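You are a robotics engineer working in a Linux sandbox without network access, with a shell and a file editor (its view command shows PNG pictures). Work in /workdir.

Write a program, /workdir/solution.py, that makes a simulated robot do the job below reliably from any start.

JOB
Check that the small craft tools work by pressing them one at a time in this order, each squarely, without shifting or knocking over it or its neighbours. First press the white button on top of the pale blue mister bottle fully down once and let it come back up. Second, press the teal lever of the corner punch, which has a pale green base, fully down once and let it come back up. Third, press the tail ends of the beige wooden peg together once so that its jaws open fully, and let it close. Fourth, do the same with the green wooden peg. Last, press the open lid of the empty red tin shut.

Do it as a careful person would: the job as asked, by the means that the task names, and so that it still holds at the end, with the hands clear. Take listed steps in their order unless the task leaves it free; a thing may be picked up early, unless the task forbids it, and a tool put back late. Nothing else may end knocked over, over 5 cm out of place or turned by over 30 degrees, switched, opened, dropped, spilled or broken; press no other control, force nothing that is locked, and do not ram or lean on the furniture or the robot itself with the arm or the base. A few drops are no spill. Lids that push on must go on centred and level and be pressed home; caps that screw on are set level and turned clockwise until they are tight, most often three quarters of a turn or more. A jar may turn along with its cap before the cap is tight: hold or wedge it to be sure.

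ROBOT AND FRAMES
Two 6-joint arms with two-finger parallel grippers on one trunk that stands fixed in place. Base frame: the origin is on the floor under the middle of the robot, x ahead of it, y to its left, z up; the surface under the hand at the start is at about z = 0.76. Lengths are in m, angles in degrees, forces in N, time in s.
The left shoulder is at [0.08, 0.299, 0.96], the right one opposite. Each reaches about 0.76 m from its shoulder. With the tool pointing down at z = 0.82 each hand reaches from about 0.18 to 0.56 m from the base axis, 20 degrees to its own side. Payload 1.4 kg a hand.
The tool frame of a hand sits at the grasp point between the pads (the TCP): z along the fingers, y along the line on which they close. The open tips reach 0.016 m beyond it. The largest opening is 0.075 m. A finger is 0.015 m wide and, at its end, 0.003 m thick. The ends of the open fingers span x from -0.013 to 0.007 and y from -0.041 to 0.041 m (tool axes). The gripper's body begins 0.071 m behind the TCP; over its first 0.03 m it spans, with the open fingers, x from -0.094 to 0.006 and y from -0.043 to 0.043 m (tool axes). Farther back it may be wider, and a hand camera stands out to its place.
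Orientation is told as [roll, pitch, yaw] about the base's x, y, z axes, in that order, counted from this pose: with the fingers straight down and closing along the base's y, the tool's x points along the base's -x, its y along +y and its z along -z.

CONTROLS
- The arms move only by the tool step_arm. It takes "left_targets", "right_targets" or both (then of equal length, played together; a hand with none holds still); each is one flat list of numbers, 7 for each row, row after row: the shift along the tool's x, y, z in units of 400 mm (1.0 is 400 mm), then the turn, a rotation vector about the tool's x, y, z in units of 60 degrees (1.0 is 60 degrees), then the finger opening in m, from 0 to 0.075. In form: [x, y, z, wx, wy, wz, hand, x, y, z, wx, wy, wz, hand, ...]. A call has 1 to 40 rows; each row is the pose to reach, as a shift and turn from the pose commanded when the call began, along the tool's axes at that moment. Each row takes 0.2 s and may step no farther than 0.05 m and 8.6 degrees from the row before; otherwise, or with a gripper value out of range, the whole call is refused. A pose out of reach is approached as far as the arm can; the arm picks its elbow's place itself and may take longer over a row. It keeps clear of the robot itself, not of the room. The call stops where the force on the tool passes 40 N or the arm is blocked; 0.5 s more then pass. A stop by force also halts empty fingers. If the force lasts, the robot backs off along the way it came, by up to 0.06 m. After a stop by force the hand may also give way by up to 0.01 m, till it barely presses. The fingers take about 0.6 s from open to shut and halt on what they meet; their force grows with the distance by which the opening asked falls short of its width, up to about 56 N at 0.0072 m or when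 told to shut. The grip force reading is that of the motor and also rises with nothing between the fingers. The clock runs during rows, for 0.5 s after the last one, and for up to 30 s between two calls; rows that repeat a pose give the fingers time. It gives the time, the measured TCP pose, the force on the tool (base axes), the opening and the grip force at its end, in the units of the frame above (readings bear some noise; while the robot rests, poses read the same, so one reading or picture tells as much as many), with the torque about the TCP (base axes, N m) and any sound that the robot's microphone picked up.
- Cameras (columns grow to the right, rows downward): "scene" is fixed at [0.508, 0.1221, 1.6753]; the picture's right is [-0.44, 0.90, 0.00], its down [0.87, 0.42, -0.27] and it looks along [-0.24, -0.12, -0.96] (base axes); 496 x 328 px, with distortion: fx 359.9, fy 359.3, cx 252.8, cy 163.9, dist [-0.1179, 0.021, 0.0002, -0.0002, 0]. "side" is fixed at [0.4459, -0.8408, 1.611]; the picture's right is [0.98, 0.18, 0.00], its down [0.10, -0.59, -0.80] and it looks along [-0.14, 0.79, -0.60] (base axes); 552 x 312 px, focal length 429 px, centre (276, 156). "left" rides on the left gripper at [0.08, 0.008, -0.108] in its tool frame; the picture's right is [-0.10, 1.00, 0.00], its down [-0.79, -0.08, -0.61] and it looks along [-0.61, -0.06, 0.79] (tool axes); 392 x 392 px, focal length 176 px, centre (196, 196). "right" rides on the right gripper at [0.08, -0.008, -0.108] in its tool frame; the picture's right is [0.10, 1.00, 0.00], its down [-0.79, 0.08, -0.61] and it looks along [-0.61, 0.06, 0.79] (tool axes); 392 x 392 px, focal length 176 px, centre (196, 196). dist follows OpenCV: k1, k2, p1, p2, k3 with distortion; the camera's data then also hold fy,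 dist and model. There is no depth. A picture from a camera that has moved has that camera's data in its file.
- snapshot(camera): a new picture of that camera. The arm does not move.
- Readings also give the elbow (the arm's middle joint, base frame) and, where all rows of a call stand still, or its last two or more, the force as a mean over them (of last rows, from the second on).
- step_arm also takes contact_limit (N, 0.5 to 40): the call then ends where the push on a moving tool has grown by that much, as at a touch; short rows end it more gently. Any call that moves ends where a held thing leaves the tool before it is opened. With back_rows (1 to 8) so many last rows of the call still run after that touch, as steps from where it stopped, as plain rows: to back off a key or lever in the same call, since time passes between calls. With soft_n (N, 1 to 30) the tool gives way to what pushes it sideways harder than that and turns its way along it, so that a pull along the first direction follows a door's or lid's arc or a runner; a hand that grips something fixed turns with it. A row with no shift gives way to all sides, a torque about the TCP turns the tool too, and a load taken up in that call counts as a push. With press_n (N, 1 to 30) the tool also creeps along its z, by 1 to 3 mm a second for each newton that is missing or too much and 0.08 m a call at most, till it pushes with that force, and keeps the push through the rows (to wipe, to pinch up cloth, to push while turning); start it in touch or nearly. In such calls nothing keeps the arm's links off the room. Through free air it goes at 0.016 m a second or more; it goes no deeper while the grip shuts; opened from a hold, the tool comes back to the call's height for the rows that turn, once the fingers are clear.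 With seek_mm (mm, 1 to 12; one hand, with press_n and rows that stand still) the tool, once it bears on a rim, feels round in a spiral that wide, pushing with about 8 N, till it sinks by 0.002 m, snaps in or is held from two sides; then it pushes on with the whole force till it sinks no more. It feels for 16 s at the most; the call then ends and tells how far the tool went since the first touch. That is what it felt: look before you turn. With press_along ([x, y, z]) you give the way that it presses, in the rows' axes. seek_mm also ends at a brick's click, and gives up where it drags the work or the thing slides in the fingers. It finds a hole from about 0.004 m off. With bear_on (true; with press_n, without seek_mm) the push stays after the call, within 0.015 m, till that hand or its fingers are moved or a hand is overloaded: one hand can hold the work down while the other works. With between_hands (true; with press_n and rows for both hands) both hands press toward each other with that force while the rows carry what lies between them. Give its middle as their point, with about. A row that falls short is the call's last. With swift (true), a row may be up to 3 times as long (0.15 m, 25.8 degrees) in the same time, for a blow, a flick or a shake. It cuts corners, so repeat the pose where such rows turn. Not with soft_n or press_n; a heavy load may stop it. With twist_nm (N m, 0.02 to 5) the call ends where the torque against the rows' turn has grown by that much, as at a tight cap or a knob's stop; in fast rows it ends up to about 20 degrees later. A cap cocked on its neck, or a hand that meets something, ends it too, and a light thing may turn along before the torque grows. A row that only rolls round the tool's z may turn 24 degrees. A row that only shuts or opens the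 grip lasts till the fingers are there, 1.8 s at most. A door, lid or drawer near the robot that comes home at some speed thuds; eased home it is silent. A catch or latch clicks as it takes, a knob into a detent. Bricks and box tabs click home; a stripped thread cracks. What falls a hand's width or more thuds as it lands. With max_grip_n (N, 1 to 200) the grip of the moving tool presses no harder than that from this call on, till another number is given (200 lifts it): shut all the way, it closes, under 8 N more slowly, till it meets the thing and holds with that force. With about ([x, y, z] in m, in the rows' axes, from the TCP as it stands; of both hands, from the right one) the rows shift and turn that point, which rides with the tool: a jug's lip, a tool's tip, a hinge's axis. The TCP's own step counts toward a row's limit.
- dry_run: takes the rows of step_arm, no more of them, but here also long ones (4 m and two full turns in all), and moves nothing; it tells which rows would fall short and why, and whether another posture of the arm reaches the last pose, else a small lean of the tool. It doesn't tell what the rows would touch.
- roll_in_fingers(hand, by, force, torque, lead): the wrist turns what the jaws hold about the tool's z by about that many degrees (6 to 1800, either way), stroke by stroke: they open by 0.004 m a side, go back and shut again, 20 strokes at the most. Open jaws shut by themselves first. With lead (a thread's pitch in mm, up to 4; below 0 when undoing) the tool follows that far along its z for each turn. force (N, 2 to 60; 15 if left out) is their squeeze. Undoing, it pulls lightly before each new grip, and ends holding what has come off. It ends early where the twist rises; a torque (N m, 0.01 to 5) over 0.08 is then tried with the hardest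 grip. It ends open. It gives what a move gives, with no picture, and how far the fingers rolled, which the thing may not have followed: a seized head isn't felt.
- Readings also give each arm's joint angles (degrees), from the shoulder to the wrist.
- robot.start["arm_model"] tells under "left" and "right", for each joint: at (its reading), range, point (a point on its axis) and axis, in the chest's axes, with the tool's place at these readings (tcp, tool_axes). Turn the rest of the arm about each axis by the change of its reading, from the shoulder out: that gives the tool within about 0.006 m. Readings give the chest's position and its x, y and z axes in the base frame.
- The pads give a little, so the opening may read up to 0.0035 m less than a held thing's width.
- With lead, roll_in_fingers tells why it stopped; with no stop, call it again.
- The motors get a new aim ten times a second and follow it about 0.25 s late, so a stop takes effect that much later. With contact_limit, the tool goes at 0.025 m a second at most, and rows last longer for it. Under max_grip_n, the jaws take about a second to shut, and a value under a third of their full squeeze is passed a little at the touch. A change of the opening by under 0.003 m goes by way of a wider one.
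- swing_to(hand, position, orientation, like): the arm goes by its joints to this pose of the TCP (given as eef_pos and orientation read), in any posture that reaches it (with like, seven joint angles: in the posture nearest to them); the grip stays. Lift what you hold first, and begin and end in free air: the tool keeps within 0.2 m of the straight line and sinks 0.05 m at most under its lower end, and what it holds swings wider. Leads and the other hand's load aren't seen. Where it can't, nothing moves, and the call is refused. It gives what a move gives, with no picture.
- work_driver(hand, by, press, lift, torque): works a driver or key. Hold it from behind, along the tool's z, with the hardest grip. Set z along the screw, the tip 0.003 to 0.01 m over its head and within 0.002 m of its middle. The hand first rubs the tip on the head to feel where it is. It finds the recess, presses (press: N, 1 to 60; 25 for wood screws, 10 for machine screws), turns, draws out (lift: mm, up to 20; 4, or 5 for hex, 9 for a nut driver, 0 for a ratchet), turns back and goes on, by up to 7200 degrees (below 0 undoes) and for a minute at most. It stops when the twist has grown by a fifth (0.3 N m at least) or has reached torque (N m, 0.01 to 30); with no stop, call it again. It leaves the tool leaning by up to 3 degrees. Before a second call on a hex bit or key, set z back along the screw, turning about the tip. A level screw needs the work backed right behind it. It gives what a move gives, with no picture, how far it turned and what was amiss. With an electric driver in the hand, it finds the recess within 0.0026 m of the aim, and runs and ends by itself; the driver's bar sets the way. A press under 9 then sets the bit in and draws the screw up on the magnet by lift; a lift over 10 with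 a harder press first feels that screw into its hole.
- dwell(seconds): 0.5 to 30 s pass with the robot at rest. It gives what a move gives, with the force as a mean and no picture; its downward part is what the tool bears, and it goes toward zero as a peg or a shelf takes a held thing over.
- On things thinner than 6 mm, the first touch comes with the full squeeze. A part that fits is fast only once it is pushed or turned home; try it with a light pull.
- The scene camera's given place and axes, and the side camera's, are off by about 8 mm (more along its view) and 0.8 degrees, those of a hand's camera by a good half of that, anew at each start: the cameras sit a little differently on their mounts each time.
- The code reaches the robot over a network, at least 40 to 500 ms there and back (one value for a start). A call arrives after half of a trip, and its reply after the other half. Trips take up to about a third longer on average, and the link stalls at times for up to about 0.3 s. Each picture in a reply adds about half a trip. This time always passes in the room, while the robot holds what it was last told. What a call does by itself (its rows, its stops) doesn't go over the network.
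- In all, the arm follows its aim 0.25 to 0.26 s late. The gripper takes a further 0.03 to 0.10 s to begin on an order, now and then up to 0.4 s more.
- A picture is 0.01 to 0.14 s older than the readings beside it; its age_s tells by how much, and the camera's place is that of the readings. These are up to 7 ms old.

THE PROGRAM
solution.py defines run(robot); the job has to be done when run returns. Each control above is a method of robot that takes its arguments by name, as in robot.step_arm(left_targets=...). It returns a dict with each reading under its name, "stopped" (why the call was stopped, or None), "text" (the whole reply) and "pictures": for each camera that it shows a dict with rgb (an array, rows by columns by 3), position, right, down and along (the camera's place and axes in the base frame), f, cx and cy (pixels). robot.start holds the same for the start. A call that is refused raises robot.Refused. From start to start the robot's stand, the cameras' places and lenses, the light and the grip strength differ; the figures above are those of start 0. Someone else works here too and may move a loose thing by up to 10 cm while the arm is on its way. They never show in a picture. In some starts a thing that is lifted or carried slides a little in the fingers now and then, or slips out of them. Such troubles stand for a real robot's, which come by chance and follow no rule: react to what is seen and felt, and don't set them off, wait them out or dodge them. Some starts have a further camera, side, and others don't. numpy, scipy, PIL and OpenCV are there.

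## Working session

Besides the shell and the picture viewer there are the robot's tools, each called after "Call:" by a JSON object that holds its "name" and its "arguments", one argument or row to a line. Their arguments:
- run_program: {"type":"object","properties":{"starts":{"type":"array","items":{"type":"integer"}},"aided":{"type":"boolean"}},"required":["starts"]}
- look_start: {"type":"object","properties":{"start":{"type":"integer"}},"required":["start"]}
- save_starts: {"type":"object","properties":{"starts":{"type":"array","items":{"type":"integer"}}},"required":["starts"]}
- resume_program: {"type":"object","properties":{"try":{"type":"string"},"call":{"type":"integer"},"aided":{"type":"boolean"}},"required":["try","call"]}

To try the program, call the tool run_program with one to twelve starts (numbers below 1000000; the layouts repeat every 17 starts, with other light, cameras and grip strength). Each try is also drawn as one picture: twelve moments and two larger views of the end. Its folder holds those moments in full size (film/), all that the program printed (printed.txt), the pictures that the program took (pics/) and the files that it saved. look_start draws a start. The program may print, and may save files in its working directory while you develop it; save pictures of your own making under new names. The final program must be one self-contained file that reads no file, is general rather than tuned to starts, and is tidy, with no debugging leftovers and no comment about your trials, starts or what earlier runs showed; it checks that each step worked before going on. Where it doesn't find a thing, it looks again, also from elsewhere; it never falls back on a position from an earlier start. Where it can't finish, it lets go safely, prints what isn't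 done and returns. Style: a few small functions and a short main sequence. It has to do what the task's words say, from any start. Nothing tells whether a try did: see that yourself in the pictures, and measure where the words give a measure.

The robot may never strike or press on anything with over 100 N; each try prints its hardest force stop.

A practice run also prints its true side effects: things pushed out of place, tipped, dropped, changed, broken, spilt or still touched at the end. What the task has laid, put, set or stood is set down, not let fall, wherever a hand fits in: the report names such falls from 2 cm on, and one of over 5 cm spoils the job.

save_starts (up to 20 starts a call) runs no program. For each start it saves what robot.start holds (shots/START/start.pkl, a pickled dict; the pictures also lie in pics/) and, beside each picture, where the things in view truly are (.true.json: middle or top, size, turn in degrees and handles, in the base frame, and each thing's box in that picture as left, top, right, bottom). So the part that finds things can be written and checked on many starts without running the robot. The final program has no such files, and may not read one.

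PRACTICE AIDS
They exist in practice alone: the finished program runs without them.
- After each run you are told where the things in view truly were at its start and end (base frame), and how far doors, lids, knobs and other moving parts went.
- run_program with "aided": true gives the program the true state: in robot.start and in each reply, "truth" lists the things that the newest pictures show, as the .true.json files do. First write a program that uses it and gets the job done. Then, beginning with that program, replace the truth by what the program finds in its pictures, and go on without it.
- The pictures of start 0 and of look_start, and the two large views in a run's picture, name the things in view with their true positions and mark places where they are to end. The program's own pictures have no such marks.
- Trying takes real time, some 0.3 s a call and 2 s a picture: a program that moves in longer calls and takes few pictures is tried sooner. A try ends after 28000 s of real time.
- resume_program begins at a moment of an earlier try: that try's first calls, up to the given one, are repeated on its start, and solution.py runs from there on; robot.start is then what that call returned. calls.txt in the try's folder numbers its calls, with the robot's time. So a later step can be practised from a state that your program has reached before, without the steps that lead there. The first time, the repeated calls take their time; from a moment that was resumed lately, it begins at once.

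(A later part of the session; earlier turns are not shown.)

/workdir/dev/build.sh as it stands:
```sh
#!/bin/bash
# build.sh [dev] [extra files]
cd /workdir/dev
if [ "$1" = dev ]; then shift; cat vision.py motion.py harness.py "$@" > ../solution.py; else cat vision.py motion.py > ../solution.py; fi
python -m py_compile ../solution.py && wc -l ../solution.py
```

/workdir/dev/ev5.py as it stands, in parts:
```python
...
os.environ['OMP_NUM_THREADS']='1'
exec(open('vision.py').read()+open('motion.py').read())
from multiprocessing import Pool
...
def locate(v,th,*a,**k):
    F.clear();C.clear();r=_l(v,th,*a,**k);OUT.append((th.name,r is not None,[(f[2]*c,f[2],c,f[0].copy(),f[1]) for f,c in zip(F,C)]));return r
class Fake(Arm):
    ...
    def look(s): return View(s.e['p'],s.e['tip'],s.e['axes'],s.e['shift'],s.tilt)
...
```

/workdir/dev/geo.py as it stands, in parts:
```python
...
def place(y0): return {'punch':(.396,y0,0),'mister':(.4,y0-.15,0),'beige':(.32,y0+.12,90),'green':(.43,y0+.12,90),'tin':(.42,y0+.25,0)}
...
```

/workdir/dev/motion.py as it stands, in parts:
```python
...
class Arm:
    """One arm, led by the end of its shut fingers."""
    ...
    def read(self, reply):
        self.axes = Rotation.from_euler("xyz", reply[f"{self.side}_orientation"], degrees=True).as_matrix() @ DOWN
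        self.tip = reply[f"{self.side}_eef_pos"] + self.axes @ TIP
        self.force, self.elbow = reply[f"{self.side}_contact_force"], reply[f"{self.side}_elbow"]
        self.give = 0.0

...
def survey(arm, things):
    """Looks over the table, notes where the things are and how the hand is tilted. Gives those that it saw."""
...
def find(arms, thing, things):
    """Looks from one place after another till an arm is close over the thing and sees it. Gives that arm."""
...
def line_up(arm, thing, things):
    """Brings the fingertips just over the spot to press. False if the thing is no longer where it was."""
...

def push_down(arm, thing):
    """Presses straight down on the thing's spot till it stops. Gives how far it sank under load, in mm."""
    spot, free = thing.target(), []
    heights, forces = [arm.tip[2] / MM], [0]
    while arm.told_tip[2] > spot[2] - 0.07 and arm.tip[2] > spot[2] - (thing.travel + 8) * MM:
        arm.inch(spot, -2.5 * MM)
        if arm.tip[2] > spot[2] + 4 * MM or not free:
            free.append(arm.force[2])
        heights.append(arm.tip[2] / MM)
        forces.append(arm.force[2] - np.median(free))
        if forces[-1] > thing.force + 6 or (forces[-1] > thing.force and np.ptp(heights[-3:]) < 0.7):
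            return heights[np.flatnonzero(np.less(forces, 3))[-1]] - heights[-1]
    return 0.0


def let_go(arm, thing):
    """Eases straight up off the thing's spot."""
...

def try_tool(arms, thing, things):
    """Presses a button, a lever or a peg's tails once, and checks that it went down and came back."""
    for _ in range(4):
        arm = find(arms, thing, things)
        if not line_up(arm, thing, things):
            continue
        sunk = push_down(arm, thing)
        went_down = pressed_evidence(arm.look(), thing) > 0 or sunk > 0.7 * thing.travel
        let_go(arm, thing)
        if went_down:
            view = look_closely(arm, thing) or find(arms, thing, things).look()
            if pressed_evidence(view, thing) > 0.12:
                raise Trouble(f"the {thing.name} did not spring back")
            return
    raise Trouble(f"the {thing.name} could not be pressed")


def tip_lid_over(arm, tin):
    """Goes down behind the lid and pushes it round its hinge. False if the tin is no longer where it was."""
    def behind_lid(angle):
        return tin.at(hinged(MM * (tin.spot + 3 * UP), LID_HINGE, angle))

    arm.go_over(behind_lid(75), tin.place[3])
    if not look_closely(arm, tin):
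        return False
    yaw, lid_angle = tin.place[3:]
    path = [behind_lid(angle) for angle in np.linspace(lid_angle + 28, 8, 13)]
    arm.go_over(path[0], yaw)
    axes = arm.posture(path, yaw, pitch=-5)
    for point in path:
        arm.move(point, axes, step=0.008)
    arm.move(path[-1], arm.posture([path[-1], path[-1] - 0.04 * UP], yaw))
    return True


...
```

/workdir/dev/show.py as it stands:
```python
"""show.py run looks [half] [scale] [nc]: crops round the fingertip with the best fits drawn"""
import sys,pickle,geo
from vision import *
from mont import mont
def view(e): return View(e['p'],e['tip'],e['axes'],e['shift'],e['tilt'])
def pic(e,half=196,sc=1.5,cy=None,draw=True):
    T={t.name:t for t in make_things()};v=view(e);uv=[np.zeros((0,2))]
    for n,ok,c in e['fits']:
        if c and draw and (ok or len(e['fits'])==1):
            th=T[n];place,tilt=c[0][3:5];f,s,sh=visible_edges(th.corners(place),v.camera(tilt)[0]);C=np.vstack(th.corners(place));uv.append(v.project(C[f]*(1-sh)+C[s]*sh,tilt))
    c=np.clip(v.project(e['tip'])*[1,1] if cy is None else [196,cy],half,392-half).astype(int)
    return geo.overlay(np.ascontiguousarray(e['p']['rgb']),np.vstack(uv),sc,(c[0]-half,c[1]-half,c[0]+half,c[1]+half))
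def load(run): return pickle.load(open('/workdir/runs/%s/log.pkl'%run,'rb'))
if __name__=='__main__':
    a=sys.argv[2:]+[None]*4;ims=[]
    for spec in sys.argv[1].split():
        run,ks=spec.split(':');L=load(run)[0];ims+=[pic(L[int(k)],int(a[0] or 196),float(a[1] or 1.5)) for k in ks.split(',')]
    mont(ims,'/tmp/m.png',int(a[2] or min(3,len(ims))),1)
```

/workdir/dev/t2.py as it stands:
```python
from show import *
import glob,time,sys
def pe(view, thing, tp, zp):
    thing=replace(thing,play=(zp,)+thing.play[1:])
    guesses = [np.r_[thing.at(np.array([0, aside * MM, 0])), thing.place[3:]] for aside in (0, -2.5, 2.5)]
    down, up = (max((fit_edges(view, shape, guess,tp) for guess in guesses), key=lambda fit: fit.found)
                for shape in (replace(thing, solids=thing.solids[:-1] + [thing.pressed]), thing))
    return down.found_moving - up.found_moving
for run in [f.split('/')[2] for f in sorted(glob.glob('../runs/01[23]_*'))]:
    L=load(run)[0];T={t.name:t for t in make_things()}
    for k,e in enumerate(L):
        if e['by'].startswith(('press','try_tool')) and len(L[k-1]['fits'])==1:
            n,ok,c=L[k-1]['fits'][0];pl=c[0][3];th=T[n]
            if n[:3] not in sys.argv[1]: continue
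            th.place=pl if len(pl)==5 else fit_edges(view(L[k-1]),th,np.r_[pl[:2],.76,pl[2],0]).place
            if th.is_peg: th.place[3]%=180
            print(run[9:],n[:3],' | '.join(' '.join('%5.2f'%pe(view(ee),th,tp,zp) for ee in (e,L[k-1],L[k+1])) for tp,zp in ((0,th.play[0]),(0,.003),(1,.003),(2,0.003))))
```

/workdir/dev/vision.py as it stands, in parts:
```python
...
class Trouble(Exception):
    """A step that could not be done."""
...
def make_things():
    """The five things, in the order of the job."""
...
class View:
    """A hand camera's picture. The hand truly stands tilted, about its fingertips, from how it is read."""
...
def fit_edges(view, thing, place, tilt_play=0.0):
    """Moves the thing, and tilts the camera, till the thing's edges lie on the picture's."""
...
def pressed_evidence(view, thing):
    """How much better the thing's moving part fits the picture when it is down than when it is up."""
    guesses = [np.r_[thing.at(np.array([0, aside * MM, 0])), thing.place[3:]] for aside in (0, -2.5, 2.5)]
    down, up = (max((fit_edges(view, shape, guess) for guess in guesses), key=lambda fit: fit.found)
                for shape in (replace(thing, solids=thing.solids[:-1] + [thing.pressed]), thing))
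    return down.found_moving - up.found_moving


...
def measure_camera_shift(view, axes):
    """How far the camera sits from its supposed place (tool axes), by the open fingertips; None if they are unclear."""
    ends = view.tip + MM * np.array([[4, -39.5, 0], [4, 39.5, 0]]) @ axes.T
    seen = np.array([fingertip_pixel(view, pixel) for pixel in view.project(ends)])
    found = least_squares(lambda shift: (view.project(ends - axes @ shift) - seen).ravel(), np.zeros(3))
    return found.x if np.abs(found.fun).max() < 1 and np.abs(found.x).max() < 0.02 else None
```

```bash
cd /workdir/dev; sed -i 's/((0,th.play\[0\]),(0,.003),(1,.003),(2,0.003))/((1,0),(1.5,0),(1,.003),(1.5,0.003))/' t2.py; python t2.py mis,pun
sed -i 's/(f\[2\]\*c,f\[2\],c,f\[0\].copy(),f\[1\])/(f.found*c,f.found,c,f.place.copy(),f.tilt)/' ev5.py
cat > ev6.py <<'E'
"""survey on the saved start pictures"""
from ev5 import *
import json
def one(f):
    s=pickle.load(open(f,'rb'));R=[];n0=f.split('/')[2]
    tr=json.load(open(glob.glob(os.path.dirname(f)+'/pics/*scene*.true.json')[0]));tr=tr if isinstance(tr,list) else tr.get('things',tr)
    y0=round(([t for t in tr if t['name']=='water mister'][0]['middle'][1]+.15)/.05)*.05;PL=geo.place(y0)
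    class Rb: start=s
    for side in ('right','left'):
        a=Arm(Rb,side);a.look=lambda:View(s['pictures'][side],a.tip,a.axes,a.camera_shift,a.tilt)
        sh=measure_camera_shift(a.look(),a.axes)
        if sh is not None: a.camera_shift=sh
        OUT.clear();survey(a,make_things())
        for n,ok,c in OUT:
            pl=PL[n.split()[0]];per=180 if 'peg' in n else 360
            good=lambda q:np.linalg.norm(q[3][:2]-pl[:2])<.025+.12*np.linalg.norm(a.tip[:2]-pl[:2]) and abs((q[3][3]-pl[2]+per/2)%per-per/2)<12
            R.append((n,n0+side[0],y0,ok,max([q[:3] for q in c if good(q)],default=(0,0,0)),max([(*q[:3],*q[3][[0,1,3]]) for q in c if not good(q)],default=(0,)*6)))
    return R
if __name__=='__main__':
    R=sum(Pool(2).map(one,sorted(glob.glob('../shots/%s/start.pkl'%sys.argv[1])),1),[])
    for th in make_things():
        r=[x for x in R if x[0]==th.name];near=sorted([x for x in r if x[1][-1]==('l' if th.name=='tin' else 'r')],key=lambda x:x[4][0]);wrong=sorted([x for x in r if x[5][0]>x[4][0]],key=lambda x:-x[5][0])
        print(th.name,'med %.2f'%np.median([x[4][0] for x in near]),' '.join('%s %.2f=%.2f*%.2f'%(x[1],*x[4]) for x in near[:5]))
        for x in wrong[:3]: print('      false',x[1],x[2],'%.2f=%.2f*%.2f @%.2f %.2f %.0f'%x[5],'true %.2f'%x[4][0])
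E
head -c 400 ../shots/3/pics/*scene*.true.json; time python ev6.py '*'
```

```text
107 mis  0.32 -0.43 -0.42 |  0.23 -0.43 -0.29 |  0.32 -0.43 -0.10 |  0.35 -0.45 -0.23
107 pun  0.10 -0.47 -0.63 |  0.08 -0.57 -0.65 |  0.14 -0.47 -0.64 |  0.10 -0.53 -0.65
200 mis  0.30 -0.35 -0.45 |  0.28 -0.38 -0.42 |  0.28 -0.36 -0.40 |  0.31 -0.40 -0.40
200 pun  0.46 -0.43 -0.43 |  0.44 -0.38 -0.49 |  0.38 -0.50 -0.44 |  0.39 -0.56 -0.55
205 mis  0.42 -0.45 -0.56 |  0.48 -0.40 -0.53 |  0.48 -0.43 -0.52 |  0.53 -0.41 -0.50
205 pun  0.44 -0.42 -0.44 |  0.43 -0.48 -0.43 |  0.35 -0.55 -0.46 |  0.34 -0.44 -0.46
300 mis  0.39 -0.40 -0.50 |  0.22 -0.41 -0.51 |  0.28 -0.42 -0.48 |  0.28 -0.40 -0.49
300 pun  0.26 -0.33 -0.30 |  0.23 -0.35 -0.26 |  0.23 -0.35 -0.34 |  0.25 -0.38 -0.21
301 mis  0.27 -0.40 -0.54 |  0.29 -0.40 -0.53 |  0.31 -0.37 -0.51 |  0.19 -0.40 -0.55
301 pun  0.52 -0.44 -0.32 |  0.43 -0.42 -0.26 |  0.29 -0.39 -0.35 |  0.34 -0.43 -0.35
302 mis  0.43 -0.42 -0.49 |  0.36 -0.38 -0.49 |  0.43 -0.44 -0.47 |  0.38 -0.42 -0.49
302 pun  0.52 -0.45 -0.38 |  0.57 -0.34 -0.42 |  0.46 -0.43 -0.38 |  0.43 -0.32 -0.39
303 mis  0.27 -0.35 -0.09 |  0.22 -0.36 -0.41 |  0.20 -0.36 -0.21 |  0.20 -0.34 -0.24
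{"time_s": 0.0, "things": [{"name": "mister button", "centre": [0.4, -0.15, 0.893], "handles": [[0.4, -0.15, 0.899]], "moves": "slides", "axis": [0.0, 0.0, -1.0], "now": -0.0, "shut_open": [0.0, 0.006], "box": [205, 270, 213, 279]}, {"name": "corner punch lever", "centre": [0.404, 0.0, 0.799], "handles": [[0.38, 0.0, 0.802]], "moves": "turns", "axis": [0.0, -1.0, 0.0], "pivot": [0.433, 0.0, 0.798]multiprocessing.pool.RemoteTraceback: 
"""
Traceback (most recent call last):
  File "/workdir/dev/ev6.py", line 7, in one
    y0=round(([t for t in tr if t['name']=='water mister'][0]['middle'][1]+.15)/.05)*.05;PL=geo.place(y0)
              ~~~~~~~~~~~~~~~~~~~~~~~~~~~~~~~~~~~~~~~~~~~~~~~^^^^^^^^^^
KeyError: 'middle'
"""

The above exception was the direct cause of the following exception:

Traceback (most recent call last):
  File "/workdir/dev/ev6.py", line 20, in <module>
    R=sum(Pool(2).map(one,sorted(glob.glob('../shots/%s/start.pkl'%sys.argv[1])),1),[])
          ~~~~~~~~~~~^^^^^^^^^^^^^^^^^^^^^^^^^^^^^^^^^^^^^^^^^^^^^^^^^^^^^^^^^^^^^^
KeyError: 'middle'

real	0m0.429s
user	0m0.328s
sys	0m0.097s
```

```bash
cd /workdir/dev; sed -i "s/\['middle'\]/['centre']/" ev6.py; python - <<'E'
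s=open('vision.py').read()
s=s.replace("fit_edges(view, shape, guess) for guess in guesses), key","fit_edges(view, shape, guess, tilt_play=1.5) for guess in guesses), key")
open('vision.py','w').write(s)
E
time python ev6.py '*'
```

```text
mister med 0.54 119r 0.11=0.26*0.41 3r 0.19=0.43*0.43 107r 0.20=0.30*0.66 8r 0.21=0.35*0.60 101r 0.22=0.32*0.69
      false 105l 0.0 0.30=0.48*0.63 @0.23 0.26 0 true 0.00
      false 101l -0.05 0.30=0.44*0.68 @0.22 0.21 0 true 0.00
      false 4l -0.1 0.29=0.56*0.52 @0.43 0.09 0 true 0.00
punch med 0.58 102r 0.00=0.00*0.00 107r 0.00=0.00*0.00 11r 0.00=0.00*0.00 117r 0.00=0.00*0.00 118r 0.00=0.00*0.00
      false 102r 0.0 0.35=0.54*0.66 @0.39 0.01 31 true 0.00
      false 117r -0.05 0.28=0.95*0.29 @0.39 -0.05 -183 true 0.00
      false 2r -0.05 0.25=0.57*0.43 @0.58 -0.41 77 true 0.00
beige peg med 0.62 10r 0.00=0.00*0.00 100r 0.00=0.00*0.00 102r 0.00=0.00*0.00 109r 0.00=0.00*0.00 111r 0.00=0.00*0.00
      false 100r -0.05 0.42=0.78*0.55 @0.43 -0.30 -140 true 0.00
      false 14r -0.05 0.34=0.61*0.57 @0.25 -0.11 -87 true 0.00
      false 111r 0.0 0.30=0.69*0.44 @0.45 -0.28 8 true 0.00
green peg med 0.23 101r 0.00=0.00*0.00 102r 0.00=0.00*0.00 107r 0.00=0.00*0.00 11r 0.00=0.00*0.00 111r 0.00=0.00*0.38
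      false 102r 0.0 0.36=0.73*0.50 @0.40 0.04 -178 true 0.00
      false 9r 0.0 0.29=0.79*0.37 @0.44 0.03 -2 true 0.16
      false 111r 0.0 0.25=0.64*0.39 @0.44 0.03 180 true 0.00
tin med 0.30 102l 0.00=0.00*0.00 104l 0.00=0.00*0.00 106l 0.00=0.00*0.00 109l 0.00=0.00*0.00 111l 0.00=0.00*0.00
      false 1l -0.1 0.54=0.76*0.72 @0.41 0.16 -178 true 0.41
      false 12l -0.1 0.52=0.62*0.84 @0.41 0.15 176 true 0.51
      false 105l 0.0 0.48=0.62*0.78 @0.42 0.24 -181 true 0.44
real	2m58.922s
user	5m45.007s
sys	0m2.332s
```

```bash
cd /workdir/dev; python - <<'E'
s=open('motion.py').read()
a=s.index('def try_tool');b=s.index('def tip_lid_over')
s=s[:a]+'''def try_tool(arms, thing, things):
    """Presses a button, a lever or a peg's tails once, and checks that it went down and came back."""
    for _ in range(3):
        arm = approach(arms, thing, things)
        sunk = push_down(arm, thing)
        went_down = pressed_evidence(arm.look(), thing) > 0 or sunk > 0.7 * thing.travel
        let_go(arm, thing)
        if went_down:
            break
    else:
        raise Trouble(f"the {thing.name} does not go down")
    plainly_up = pressed_evidence(arm.look(), thing) < -0.05
    if not plainly_up and pressed_evidence(approach(arms, thing, things).look(), thing) > 0.1:
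        raise Trouble(f"the {thing.name} did not spring back")


'''+s[b:]
s=s.replace('''def push_down(arm, thing):''','''def approach(arms, thing, things):
    """Finds the thing and lines an arm up over it, anew if it is moved meanwhile. Gives that arm."""
    for _ in range(4):
        arm = find(arms, thing, things)
        if line_up(arm, thing, things):
            return arm
    raise Trouble(f"the fingers could not be lined up with the {thing.name}")


def push_down(arm, thing):''')
open('motion.py','w').write(s)
E
./build.sh dev
```

```text
673 ../solution.py
```

Call:
{"name": "run_program", "arguments": {
  "starts": [303,304,305,306,307,308,309,310,311,312]
}}

```text
start 303: the program crashed; ended at 55 s after 33 calls; force stops 0; side effects: spray trigger is still touched; picture: runs/014_start303/film.png
truly, at the start (base frame, m): mister button middle [0.4, -0.2, 0.893], slid to -0.0 (shut 0.0, open 0.006); corner punch lever middle [0.404, -0.05, 0.799], turned to -0.0 degrees (shut 0.0, open 11.0); beige clip jaw middle [0.32, 0.075, 0.768], turned to -0.0 degrees (shut 0.0, open 12.0); green clip jaw middle [0.43, 0.075, 0.768], turned to -0.0 degrees (shut 0.0, open 12.0); clip tin lid middle [0.471, 0.2, 0.829], turned to 100.0 degrees (shut 0.0, open 115.0); water mister middle [0.4, -0.2, 0.82], turned -90.0 degrees; corner punch middle [0.396, -0.05, 0.781], turned -90.0 degrees; beige wooden clip middle [0.32, 0.07, 0.762], turned -90.0 degrees; clip tin middle [0.42, 0.2, 0.773], turned -90.0 degrees; green wooden clip middle [0.43, 0.07, 0.762], turned -90.0 degrees; copper spacer panel middle [0.587, -0.005, 0.766], turned -93.0 degrees; copper art deco frame middle [0.596, -0.104, 0.765], turned -95.0 degrees; black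 card panel middle [0.587, -0.003, 0.765], turned -94.0 degrees; long copper strip middle [0.624, 0.188, 0.765], turned 100.0 degrees; short copper strip middle [0.63, 0.213, 0.766], turned 68.0 degrees
truly, at the end (base frame, m): mister button middle [0.399, -0.2, 0.887], slid to 0.006 (shut 0.0, open 0.006); corner punch lever middle [0.404, -0.05, 0.799], turned to -0.0 degrees (shut 0.0, open 11.0); beige clip jaw middle [0.32, 0.075, 0.768], turned to -0.0 degrees (shut 0.0, open 12.0); green clip jaw middle [0.43, 0.075, 0.768], turned to -0.0 degrees (shut 0.0, open 12.0); clip tin lid middle [0.471, 0.2, 0.829], turned to 100.0 degrees (shut 0.0, open 115.0); water mister middle [0.399, -0.2, 0.82], turned -90.0 degrees; corner punch middle [0.396, -0.05, 0.781], turned -90.0 degrees; copper art deco frame middle [0.596, -0.104, 0.765], turned -95.0 degrees; copper spacer panel middle [0.587, -0.005, 0.766], turned -93.0 degrees; black card panel middle [0.587, -0.003, 0.765], turned -94.0 degrees; green wooden clip middle [0.43, 0.07, 0.762], turned -90.0 degrees; beige wooden clip middle [0.32, 0.07, 0.762], turned -90.0 degrees; craft glue bottle middle [0.708, -0.245, 0.78], turned -99.0 degrees; white background panel middle [0.615, -0.4, 0.76], turned -92.0 degrees; clip tin middle [0.42, 0.2, 0.773], turned -90.0 degrees; glass craft mat middle [0.691, -0.003, 0.762], turned -90.0 degrees
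truly, parts that move: mister button slides from 0 (shut) to 6 (open) mm: -0 at the start, -0 to 6 on the way, 6 at the end; corner punch lever turns from 0 (shut) to 11 (open) degrees: -0 at the start, -0 to -0 on the way, -0 at the end; beige clip jaw turns from 0 (shut) to 12 (open) degrees: -0 at the start, -0 to -0 on the way, -0 at the end; green clip jaw turns from 0 (shut) to 12 (open) degrees: -0 at the start, -0 to -0 on the way, -0 at the end; clip tin lid turns from 0 (shut) to 115 (open) degrees: 100 at the start, 100 to 100 on the way, 100 at the end
Traceback (most recent call last):
  File "solution.py", line 671, in run
    try: _run(robot)
         ~~~~^^^^^^^
  File "solution.py", line 623, in run
    (shut_tin if thing.name == "tin" else try_tool)(arms, thing, things)
    ~~~~~~~~~~~~~~~~~~~~~~~~~~~~~~~~~~~~~~~~~~~~~~~^^^^^^^^^^^^^^^^^^^^^
  File "solution.py", line 571, in try_tool
    went_down = pressed_evidence(arm.look(), thing) > 0 or sunk > 0.7 * thing.travel
                ~~~~~~~~~~~~~~~~^^^^^^^^^^^^^^^^^^^
  File "solution.py", line 668, in pressed_evidence
    r=_pe(v,t);_say('EVID',t.name,'%.2f'%r);return r
  File "solution.py", line 324, in pressed_evidence
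    down, up = (max((fit_edges(view, shape, guess, tilt_play=1.5) for guess in guesses), key=lambda fit: fit.found)
    ^^^^^^^^
  File "solution.py", line 324, in <genexpr>
    down, up = (max((fit_edges(view, shape, guess, tilt_play=1.5) for guess in guesses), key=lambda fit: fit.found)
                ~~~^^^^^^^^^^^^^^^^^^^^^^^^^^^^^^^^^^^^^^^^^^^^^^^^^^^^^^^^^^^^^^^^^^^^^^^^^^^^^^^^^^^^^^^^^^^^^^^^
  File "solution.py", line 324, in <genexpr>
    down, up = (max((fit_edges(view, shape, guess, tilt_play=1.5) for guess in guesses), key=lambda fit: fit.found)
                     ~~~~~~~~~^^^^^^^^^^^^^^^^^^^^^^^^^^^^^^^^^^^
TypeError: fit_edges() got an unexpected keyword argument 'tilt_play'

start 304: the program crashed; ended at 41 s after 35 calls; force stops 0; side effects: spray trigger is still touched; picture: runs/014_start304/film.png
truly, at the start (base frame, m): mister button middle [0.4, -0.2, 0.893], slid to -0.0 (shut 0.0, open 0.006); corner punch lever middle [0.404, -0.05, 0.799], turned to -0.0 degrees (shut 0.0, open 11.0); beige clip jaw middle [0.32, 0.075, 0.768], turned to -0.0 degrees (shut 0.0, open 12.0); green clip jaw middle [0.43, 0.075, 0.768], turned to -0.0 degrees (shut 0.0, open 12.0); clip tin lid middle [0.471, 0.2, 0.829], turned to 100.0 degrees (shut 0.0, open 115.0); clip tin middle [0.42, 0.2, 0.773], turned -90.0 degrees; beige wooden clip middle [0.32, 0.07, 0.762], turned -90.0 degrees; green wooden clip middle [0.43, 0.07, 0.762], turned -90.0 degrees; water mister middle [0.4, -0.2, 0.82], turned -90.0 degrees; corner punch middle [0.396, -0.05, 0.781], turned -90.0 degrees; long copper strip middle [0.624, 0.188, 0.765], turned 100.0 degrees; short copper strip middle [0.63, 0.212, 0.766], turned 68.0 degrees;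 cream card base middle [0.575, -0.555, 0.76], turned -88.0 degrees; white background panel middle [0.615, -0.4, 0.76], turned -92.0 degrees; black card panel middle [0.587, -0.003, 0.765], turned -94.0 degrees; copper spacer panel middle [0.587, -0.005, 0.766], turned -93.0 degrees
truly, at the end (base frame, m): mister button middle [0.399, -0.2, 0.887], slid to 0.006 (shut 0.0, open 0.006); corner punch lever middle [0.404, -0.05, 0.799], turned to -0.0 degrees (shut 0.0, open 11.0); beige clip jaw middle [0.32, 0.075, 0.768], turned to -0.0 degrees (shut 0.0, open 12.0); green clip jaw middle [0.43, 0.075, 0.768], turned to -0.0 degrees (shut 0.0, open 12.0); clip tin lid middle [0.471, 0.2, 0.829], turned to 100.0 degrees (shut 0.0, open 115.0); water mister middle [0.399, -0.2, 0.82], turned -90.0 degrees; corner punch middle [0.396, -0.05, 0.781], turned -90.0 degrees; copper art deco frame middle [0.596, -0.104, 0.765], turned -95.0 degrees; copper spacer panel middle [0.587, -0.005, 0.766], turned -93.0 degrees; black card panel middle [0.587, -0.003, 0.765], turned -94.0 degrees; green wooden clip middle [0.43, 0.07, 0.762], turned -90.0 degrees; beige wooden clip middle [0.32, 0.07, 0.762], turned -90.0 degrees; craft glue bottle middle [0.708, -0.245, 0.78], turned -99.0 degrees; white background panel middle [0.615, -0.4, 0.76], turned -92.0 degrees; clip tin middle [0.42, 0.2, 0.773], turned -90.0 degrees; glass craft mat middle [0.691, -0.003, 0.762], turned -90.0 degrees
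truly, parts that move: mister button slides from 0 (shut) to 6 (open) mm: -0 at the start, -0 to 6 on the way, 6 at the end; corner punch lever turns from 0 (shut) to 11 (open) degrees: -0 at the start, -0 to -0 on the way, -0 at the end; beige clip jaw turns from 0 (shut) to 12 (open) degrees: -0 at the start, -0 to -0 on the way, -0 at the end; green clip jaw turns from 0 (shut) to 12 (open) degrees: -0 at the start, -0 to -0 on the way, -0 at the end; clip tin lid turns from 0 (shut) to 115 (open) degrees: 100 at the start, 100 to 100 on the way, 100 at the end
Traceback (most recent call last):
  File "solution.py", line 671, in run
    try: _run(robot)
         ~~~~^^^^^^^
  File "solution.py", line 623, in run
    (shut_tin if thing.name == "tin" else try_tool)(arms, thing, things)
    ~~~~~~~~~~~~~~~~~~~~~~~~~~~~~~~~~~~~~~~~~~~~~~~^^^^^^^^^^^^^^^^^^^^^
  File "solution.py", line 571, in try_tool
    went_down = pressed_evidence(arm.look(), thing) > 0 or sunk > 0.7 * thing.travel
                ~~~~~~~~~~~~~~~~^^^^^^^^^^^^^^^^^^^
  File "solution.py", line 668, in pressed_evidence
    r=_pe(v,t);_say('EVID',t.name,'%.2f'%r);return r
  File "solution.py", line 324, in pressed_evidence
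    down, up = (max((fit_edges(view, shape, guess, tilt_play=1.5) for guess in guesses), key=lambda fit: fit.found)
    ^^^^^^^^
  File "solution.py", line 324, in <genexpr>
    down, up = (max((fit_edges(view, shape, guess, tilt_play=1.5) for guess in guesses), key=lambda fit: fit.found)
                ~~~^^^^^^^^^^^^^^^^^^^^^^^^^^^^^^^^^^^^^^^^^^^^^^^^^^^^^^^^^^^^^^^^^^^^^^^^^^^^^^^^^^^^^^^^^^^^^^^^
  File "solution.py", line 324, in <genexpr>
    down, up = (max((fit_edges(view, shape, guess, tilt_play=1.5) for guess in guesses), key=lambda fit: fit.found)
                     ~~~~~~~~~^^^^^^^^^^^^^^^^^^^^^^^^^^^^^^^^^^^
TypeError: fit_edges() got an unexpected keyword argument 'tilt_play'

start 305: the program crashed; ended at 41 s after 34 calls; force stops 0; side effects: spray trigger is still touched; picture: runs/014_start305/film.png
truly, at the start (base frame, m): mister button middle [0.4, -0.2, 0.893], slid to -0.0 (shut 0.0, open 0.006); corner punch lever middle [0.404, -0.05, 0.799], turned to -0.0 degrees (shut 0.0, open 11.0); beige clip jaw middle [0.32, 0.075, 0.768], turned to -0.0 degrees (shut 0.0, open 12.0); green clip jaw middle [0.43, 0.075, 0.768], turned to -0.0 degrees (shut 0.0, open 12.0); clip tin lid middle [0.471, 0.2, 0.829], turned to 100.0 degrees (shut 0.0, open 115.0); clip tin middle [0.42, 0.2, 0.773], turned -90.0 degrees; water mister middle [0.4, -0.2, 0.82], turned -90.0 degrees; beige wooden clip middle [0.32, 0.07, 0.762], turned -90.0 degrees; green wooden clip middle [0.43, 0.07, 0.762], turned -90.0 degrees; cream card base middle [0.575, -0.555, 0.76], turned -88.0 degrees; corner punch middle [0.396, -0.05, 0.781], turned -90.0 degrees; white background panel middle [0.615, -0.4, 0.76], turned -92.0 degrees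; black card panel middle [0.587, -0.003, 0.765], turned -94.0 degrees; copper spacer panel middle [0.587, -0.005, 0.766], turned -93.0 degrees
truly, at the end (base frame, m): mister button middle [0.399, -0.2, 0.887], slid to 0.006 (shut 0.0, open 0.006); corner punch lever middle [0.404, -0.05, 0.799], turned to -0.0 degrees (shut 0.0, open 11.0); beige clip jaw middle [0.32, 0.075, 0.768], turned to -0.0 degrees (shut 0.0, open 12.0); green clip jaw middle [0.43, 0.075, 0.768], turned to -0.0 degrees (shut 0.0, open 12.0); clip tin lid middle [0.471, 0.2, 0.829], turned to 100.0 degrees (shut 0.0, open 115.0); water mister middle [0.399, -0.2, 0.82], turned -90.0 degrees; corner punch middle [0.396, -0.05, 0.781], turned -90.0 degrees; copper art deco frame middle [0.596, -0.104, 0.765], turned -95.0 degrees; copper spacer panel middle [0.587, -0.005, 0.766], turned -93.0 degrees; black card panel middle [0.587, -0.003, 0.765], turned -94.0 degrees; green wooden clip middle [0.43, 0.07, 0.762], turned -90.0 degrees; beige wooden clip middle [0.32, 0.07, 0.762], turned -90.0 degrees; craft glue bottle middle [0.708, -0.245, 0.78], turned -99.0 degrees; white background panel middle [0.615, -0.4, 0.76], turned -92.0 degrees; clip tin middle [0.42, 0.2, 0.773], turned -90.0 degrees; glass craft mat middle [0.691, -0.003, 0.762], turned -90.0 degrees
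truly, parts that move: mister button slides from 0 (shut) to 6 (open) mm: -0 at the start, -0 to 6 on the way, 6 at the end; corner punch lever turns from 0 (shut) to 11 (open) degrees: -0 at the start, -0 to -0 on the way, -0 at the end; beige clip jaw turns from 0 (shut) to 12 (open) degrees: -0 at the start, -0 to -0 on the way, -0 at the end; green clip jaw turns from 0 (shut) to 12 (open) degrees: -0 at the start, -0 to -0 on the way, -0 at the end; clip tin lid turns from 0 (shut) to 115 (open) degrees: 100 at the start, 100 to 100 on the way, 100 at the end
Traceback (most recent call last):
  File "solution.py", line 671, in run
    try: _run(robot)
         ~~~~^^^^^^^
  File "solution.py", line 623, in run
    (shut_tin if thing.name == "tin" else try_tool)(arms, thing, things)
    ~~~~~~~~~~~~~~~~~~~~~~~~~~~~~~~~~~~~~~~~~~~~~~~^^^^^^^^^^^^^^^^^^^^^
  File "solution.py", line 571, in try_tool
    went_down = pressed_evidence(arm.look(), thing) > 0 or sunk > 0.7 * thing.travel
                ~~~~~~~~~~~~~~~~^^^^^^^^^^^^^^^^^^^
  File "solution.py", line 668, in pressed_evidence
    r=_pe(v,t);_say('EVID',t.name,'%.2f'%r);return r
  File "solution.py", line 324, in pressed_evidence
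    down, up = (max((fit_edges(view, shape, guess, tilt_play=1.5) for guess in guesses), key=lambda fit: fit.found)
    ^^^^^^^^
  File "solution.py", line 324, in <genexpr>
    down, up = (max((fit_edges(view, shape, guess, tilt_play=1.5) for guess in guesses), key=lambda fit: fit.found)
                ~~~^^^^^^^^^^^^^^^^^^^^^^^^^^^^^^^^^^^^^^^^^^^^^^^^^^^^^^^^^^^^^^^^^^^^^^^^^^^^^^^^^^^^^^^^^^^^^^^^
  File "solution.py", line 324, in <genexpr>
    down, up = (max((fit_edges(view, shape, guess, tilt_play=1.5) for guess in guesses), key=lambda fit: fit.found)
                     ~~~~~~~~~^^^^^^^^^^^^^^^^^^^^^^^^^^^^^^^^^^^
TypeError: fit_edges() got an unexpected keyword argument 'tilt_play'

start 306: the program crashed; ended at 48 s after 36 calls; force stops 0; side effects: spray trigger is still touched; picture: runs/014_start306/film.png
truly, at the start (base frame, m): mister button middle [0.4, -0.15, 0.893], slid to -0.0 (shut 0.0, open 0.006); corner punch lever middle [0.404, 0.0, 0.799], turned to -0.0 degrees (shut 0.0, open 11.0); beige clip jaw middle [0.32, 0.125, 0.768], turned to -0.0 degrees (shut 0.0, open 12.0); green clip jaw middle [0.43, 0.125, 0.768], turned to -0.0 degrees (shut 0.0, open 12.0); clip tin lid middle [0.471, 0.25, 0.829], turned to 100.0 degrees (shut 0.0, open 115.0); clip tin middle [0.42, 0.25, 0.773], turned -90.0 degrees; beige wooden clip middle [0.32, 0.12, 0.762], turned -90.0 degrees; green wooden clip middle [0.43, 0.12, 0.762], turned -90.0 degrees; water mister middle [0.4, -0.15, 0.82], turned -90.0 degrees; corner punch middle [0.396, 0.0, 0.781], turned -90.0 degrees; cream card base middle [0.575, -0.505, 0.76], turned -88.0 degrees; black card panel middle [0.587, 0.047, 0.765], turned -94.0 degrees; copper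 spacer panel middle [0.587, 0.045, 0.766], turned -93.0 degrees; white background panel middle [0.615, -0.35, 0.76], turned -92.0 degrees; clear glue cap middle [0.727, 0.161, 0.781], turned -90.0 degrees; copper art deco frame middle [0.596, -0.054, 0.765], turned -95.0 degrees
truly, at the end (base frame, m): mister button middle [0.399, -0.149, 0.887], slid to 0.006 (shut 0.0, open 0.006); corner punch lever middle [0.404, 0.0, 0.799], turned to -0.0 degrees (shut 0.0, open 11.0); beige clip jaw middle [0.32, 0.125, 0.768], turned to -0.0 degrees (shut 0.0, open 12.0); green clip jaw middle [0.43, 0.125, 0.768], turned to -0.0 degrees (shut 0.0, open 12.0); clip tin lid middle [0.471, 0.25, 0.829], turned to 100.0 degrees (shut 0.0, open 115.0); water mister middle [0.399, -0.15, 0.82], turned -90.0 degrees; corner punch middle [0.396, 0.0, 0.781], turned -90.0 degrees; copper art deco frame middle [0.596, -0.054, 0.765], turned -95.0 degrees; copper spacer panel middle [0.587, 0.045, 0.766], turned -93.0 degrees; black card panel middle [0.587, 0.047, 0.765], turned -94.0 degrees; green wooden clip middle [0.43, 0.12, 0.762], turned -90.0 degrees; clip tin middle [0.42, 0.25, 0.773], turned -90.0 degrees; beige wooden clip middle [0.32, 0.12, 0.762], turned -90.0 degrees; craft glue bottle middle [0.708, -0.195, 0.78], turned -99.0 degrees; white background panel middle [0.615, -0.35, 0.76], turned -92.0 degrees; glass craft mat middle [0.691, 0.047, 0.762], turned -90.0 degrees
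truly, parts that move: mister button slides from 0 (shut) to 6 (open) mm: -0 at the start, -0 to 6 on the way, 6 at the end; corner punch lever turns from 0 (shut) to 11 (open) degrees: -0 at the start, -0 to -0 on the way, -0 at the end; beige clip jaw turns from 0 (shut) to 12 (open) degrees: -0 at the start, -0 to -0 on the way, -0 at the end; green clip jaw turns from 0 (shut) to 12 (open) degrees: -0 at the start, -0 to -0 on the way, -0 at the end; clip tin lid turns from 0 (shut) to 115 (open) degrees: 100 at the start, 100 to 100 on the way, 100 at the end
Traceback (most recent call last):
  File "solution.py", line 671, in run
    try: _run(robot)
         ~~~~^^^^^^^
  File "solution.py", line 623, in run
    (shut_tin if thing.name == "tin" else try_tool)(arms, thing, things)
    ~~~~~~~~~~~~~~~~~~~~~~~~~~~~~~~~~~~~~~~~~~~~~~~^^^^^^^^^^^^^^^^^^^^^
  File "solution.py", line 571, in try_tool
    went_down = pressed_evidence(arm.look(), thing) > 0 or sunk > 0.7 * thing.travel
                ~~~~~~~~~~~~~~~~^^^^^^^^^^^^^^^^^^^
  File "solution.py", line 668, in pressed_evidence
    r=_pe(v,t);_say('EVID',t.name,'%.2f'%r);return r
  File "solution.py", line 324, in pressed_evidence
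    down, up = (max((fit_edges(view, shape, guess, tilt_play=1.5) for guess in guesses), key=lambda fit: fit.found)
    ^^^^^^^^
  File "solution.py", line 324, in <genexpr>
    down, up = (max((fit_edges(view, shape, guess, tilt_play=1.5) for guess in guesses), key=lambda fit: fit.found)
                ~~~^^^^^^^^^^^^^^^^^^^^^^^^^^^^^^^^^^^^^^^^^^^^^^^^^^^^^^^^^^^^^^^^^^^^^^^^^^^^^^^^^^^^^^^^^^^^^^^^
  File "solution.py", line 324, in <genexpr>
    down, up = (max((fit_edges(view, shape, guess, tilt_play=1.5) for guess in guesses), key=lambda fit: fit.found)
                     ~~~~~~~~~^^^^^^^^^^^^^^^^^^^^^^^^^^^^^^^^^^^
TypeError: fit_edges() got an unexpected keyword argument 'tilt_play'

start 307: the program crashed; ended at 51 s after 38 calls; force stops 0; side effects: spray trigger is still touched; picture: runs/014_start307/film.png
truly, at the start (base frame, m): mister button middle [0.4, -0.25, 0.893], slid to -0.0 (shut 0.0, open 0.006); corner punch lever middle [0.404, -0.1, 0.799], turned to -0.0 degrees (shut 0.0, open 11.0); beige clip jaw middle [0.32, 0.025, 0.768], turned to -0.0 degrees (shut 0.0, open 12.0); green clip jaw middle [0.43, 0.025, 0.768], turned to -0.0 degrees (shut 0.0, open 12.0); clip tin lid middle [0.471, 0.15, 0.829], turned to 100.0 degrees (shut 0.0, open 115.0); clip tin middle [0.42, 0.15, 0.773], turned -90.0 degrees; beige wooden clip middle [0.32, 0.02, 0.762], turned -90.0 degrees; green wooden clip middle [0.43, 0.02, 0.762], turned -90.0 degrees; water mister middle [0.4, -0.25, 0.82], turned -90.0 degrees; corner punch middle [0.396, -0.1, 0.781], turned -90.0 degrees; long copper strip middle [0.624, 0.138, 0.765], turned 100.0 degrees; cream card base middle [0.575, -0.605, 0.76], turned -88.0 degrees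; white background panel middle [0.615, -0.45, 0.76], turned -92.0 degrees; black card panel middle [0.587, -0.053, 0.765], turned -94.0 degrees; copper spacer panel middle [0.587, -0.055, 0.766], turned -93.0 degrees
truly, at the end (base frame, m): mister button middle [0.399, -0.25, 0.887], slid to 0.006 (shut 0.0, open 0.006); corner punch lever middle [0.404, -0.1, 0.799], turned to -0.0 degrees (shut 0.0, open 11.0); beige clip jaw middle [0.32, 0.025, 0.768], turned to -0.0 degrees (shut 0.0, open 12.0); green clip jaw middle [0.43, 0.025, 0.768], turned to -0.0 degrees (shut 0.0, open 12.0); clip tin lid middle [0.471, 0.15, 0.829], turned to 100.0 degrees (shut 0.0, open 115.0); water mister middle [0.4, -0.25, 0.82], turned -90.0 degrees; corner punch middle [0.396, -0.1, 0.781], turned -90.0 degrees; copper art deco frame middle [0.596, -0.154, 0.765], turned -95.0 degrees; copper spacer panel middle [0.587, -0.055, 0.766], turned -93.0 degrees; black card panel middle [0.587, -0.053, 0.765], turned -94.0 degrees; green wooden clip middle [0.43, 0.02, 0.762], turned -90.0 degrees; beige wooden clip middle [0.32, 0.02, 0.762], turned -90.0 degrees; craft glue bottle middle [0.708, -0.295, 0.78], turned -99.0 degrees; white background panel middle [0.615, -0.45, 0.76], turned -92.0 degrees; glass craft mat middle [0.691, -0.053, 0.762], turned -90.0 degrees; cream greeting label middle [0.705, -0.435, 0.76], turned -87.0 degrees
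truly, parts that move: mister button slides from 0 (shut) to 6 (open) mm: -0 at the start, -0 to 6 on the way, 6 at the end; corner punch lever turns from 0 (shut) to 11 (open) degrees: -0 at the start, -0 to -0 on the way, -0 at the end; beige clip jaw turns from 0 (shut) to 12 (open) degrees: -0 at the start, -0 to -0 on the way, -0 at the end; green clip jaw turns from 0 (shut) to 12 (open) degrees: -0 at the start, -0 to -0 on the way, -0 at the end; clip tin lid turns from 0 (shut) to 115 (open) degrees: 100 at the start, 100 to 100 on the way, 100 at the end
Traceback (most recent call last):
  File "solution.py", line 671, in run
    try: _run(robot)
         ~~~~^^^^^^^
  File "solution.py", line 623, in run
    (shut_tin if thing.name == "tin" else try_tool)(arms, thing, things)
    ~~~~~~~~~~~~~~~~~~~~~~~~~~~~~~~~~~~~~~~~~~~~~~~^^^^^^^^^^^^^^^^^^^^^
  File "solution.py", line 571, in try_tool
    went_down = pressed_evidence(arm.look(), thing) > 0 or sunk > 0.7 * thing.travel
                ~~~~~~~~~~~~~~~~^^^^^^^^^^^^^^^^^^^
  File "solution.py", line 668, in pressed_evidence
    r=_pe(v,t);_say('EVID',t.name,'%.2f'%r);return r
  File "solution.py", line 324, in pressed_evidence
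    down, up = (max((fit_edges(view, shape, guess, tilt_play=1.5) for guess in guesses), key=lambda fit: fit.found)
    ^^^^^^^^
  File "solution.py", line 324, in <genexpr>
    down, up = (max((fit_edges(view, shape, guess, tilt_play=1.5) for guess in guesses), key=lambda fit: fit.found)
                ~~~^^^^^^^^^^^^^^^^^^^^^^^^^^^^^^^^^^^^^^^^^^^^^^^^^^^^^^^^^^^^^^^^^^^^^^^^^^^^^^^^^^^^^^^^^^^^^^^^
  File "solution.py", line 324, in <genexpr>
    down, up = (max((fit_edges(view, shape, guess, tilt_play=1.5) for guess in guesses), key=lambda fit: fit.found)
                     ~~~~~~~~~^^^^^^^^^^^^^^^^^^^^^^^^^^^^^^^^^^^
TypeError: fit_edges() got an unexpected keyword argument 'tilt_play'

start 308: the program crashed; ended at 42 s after 34 calls; force stops 0; side effects: spray trigger is still touched; picture: runs/014_start308/film.png
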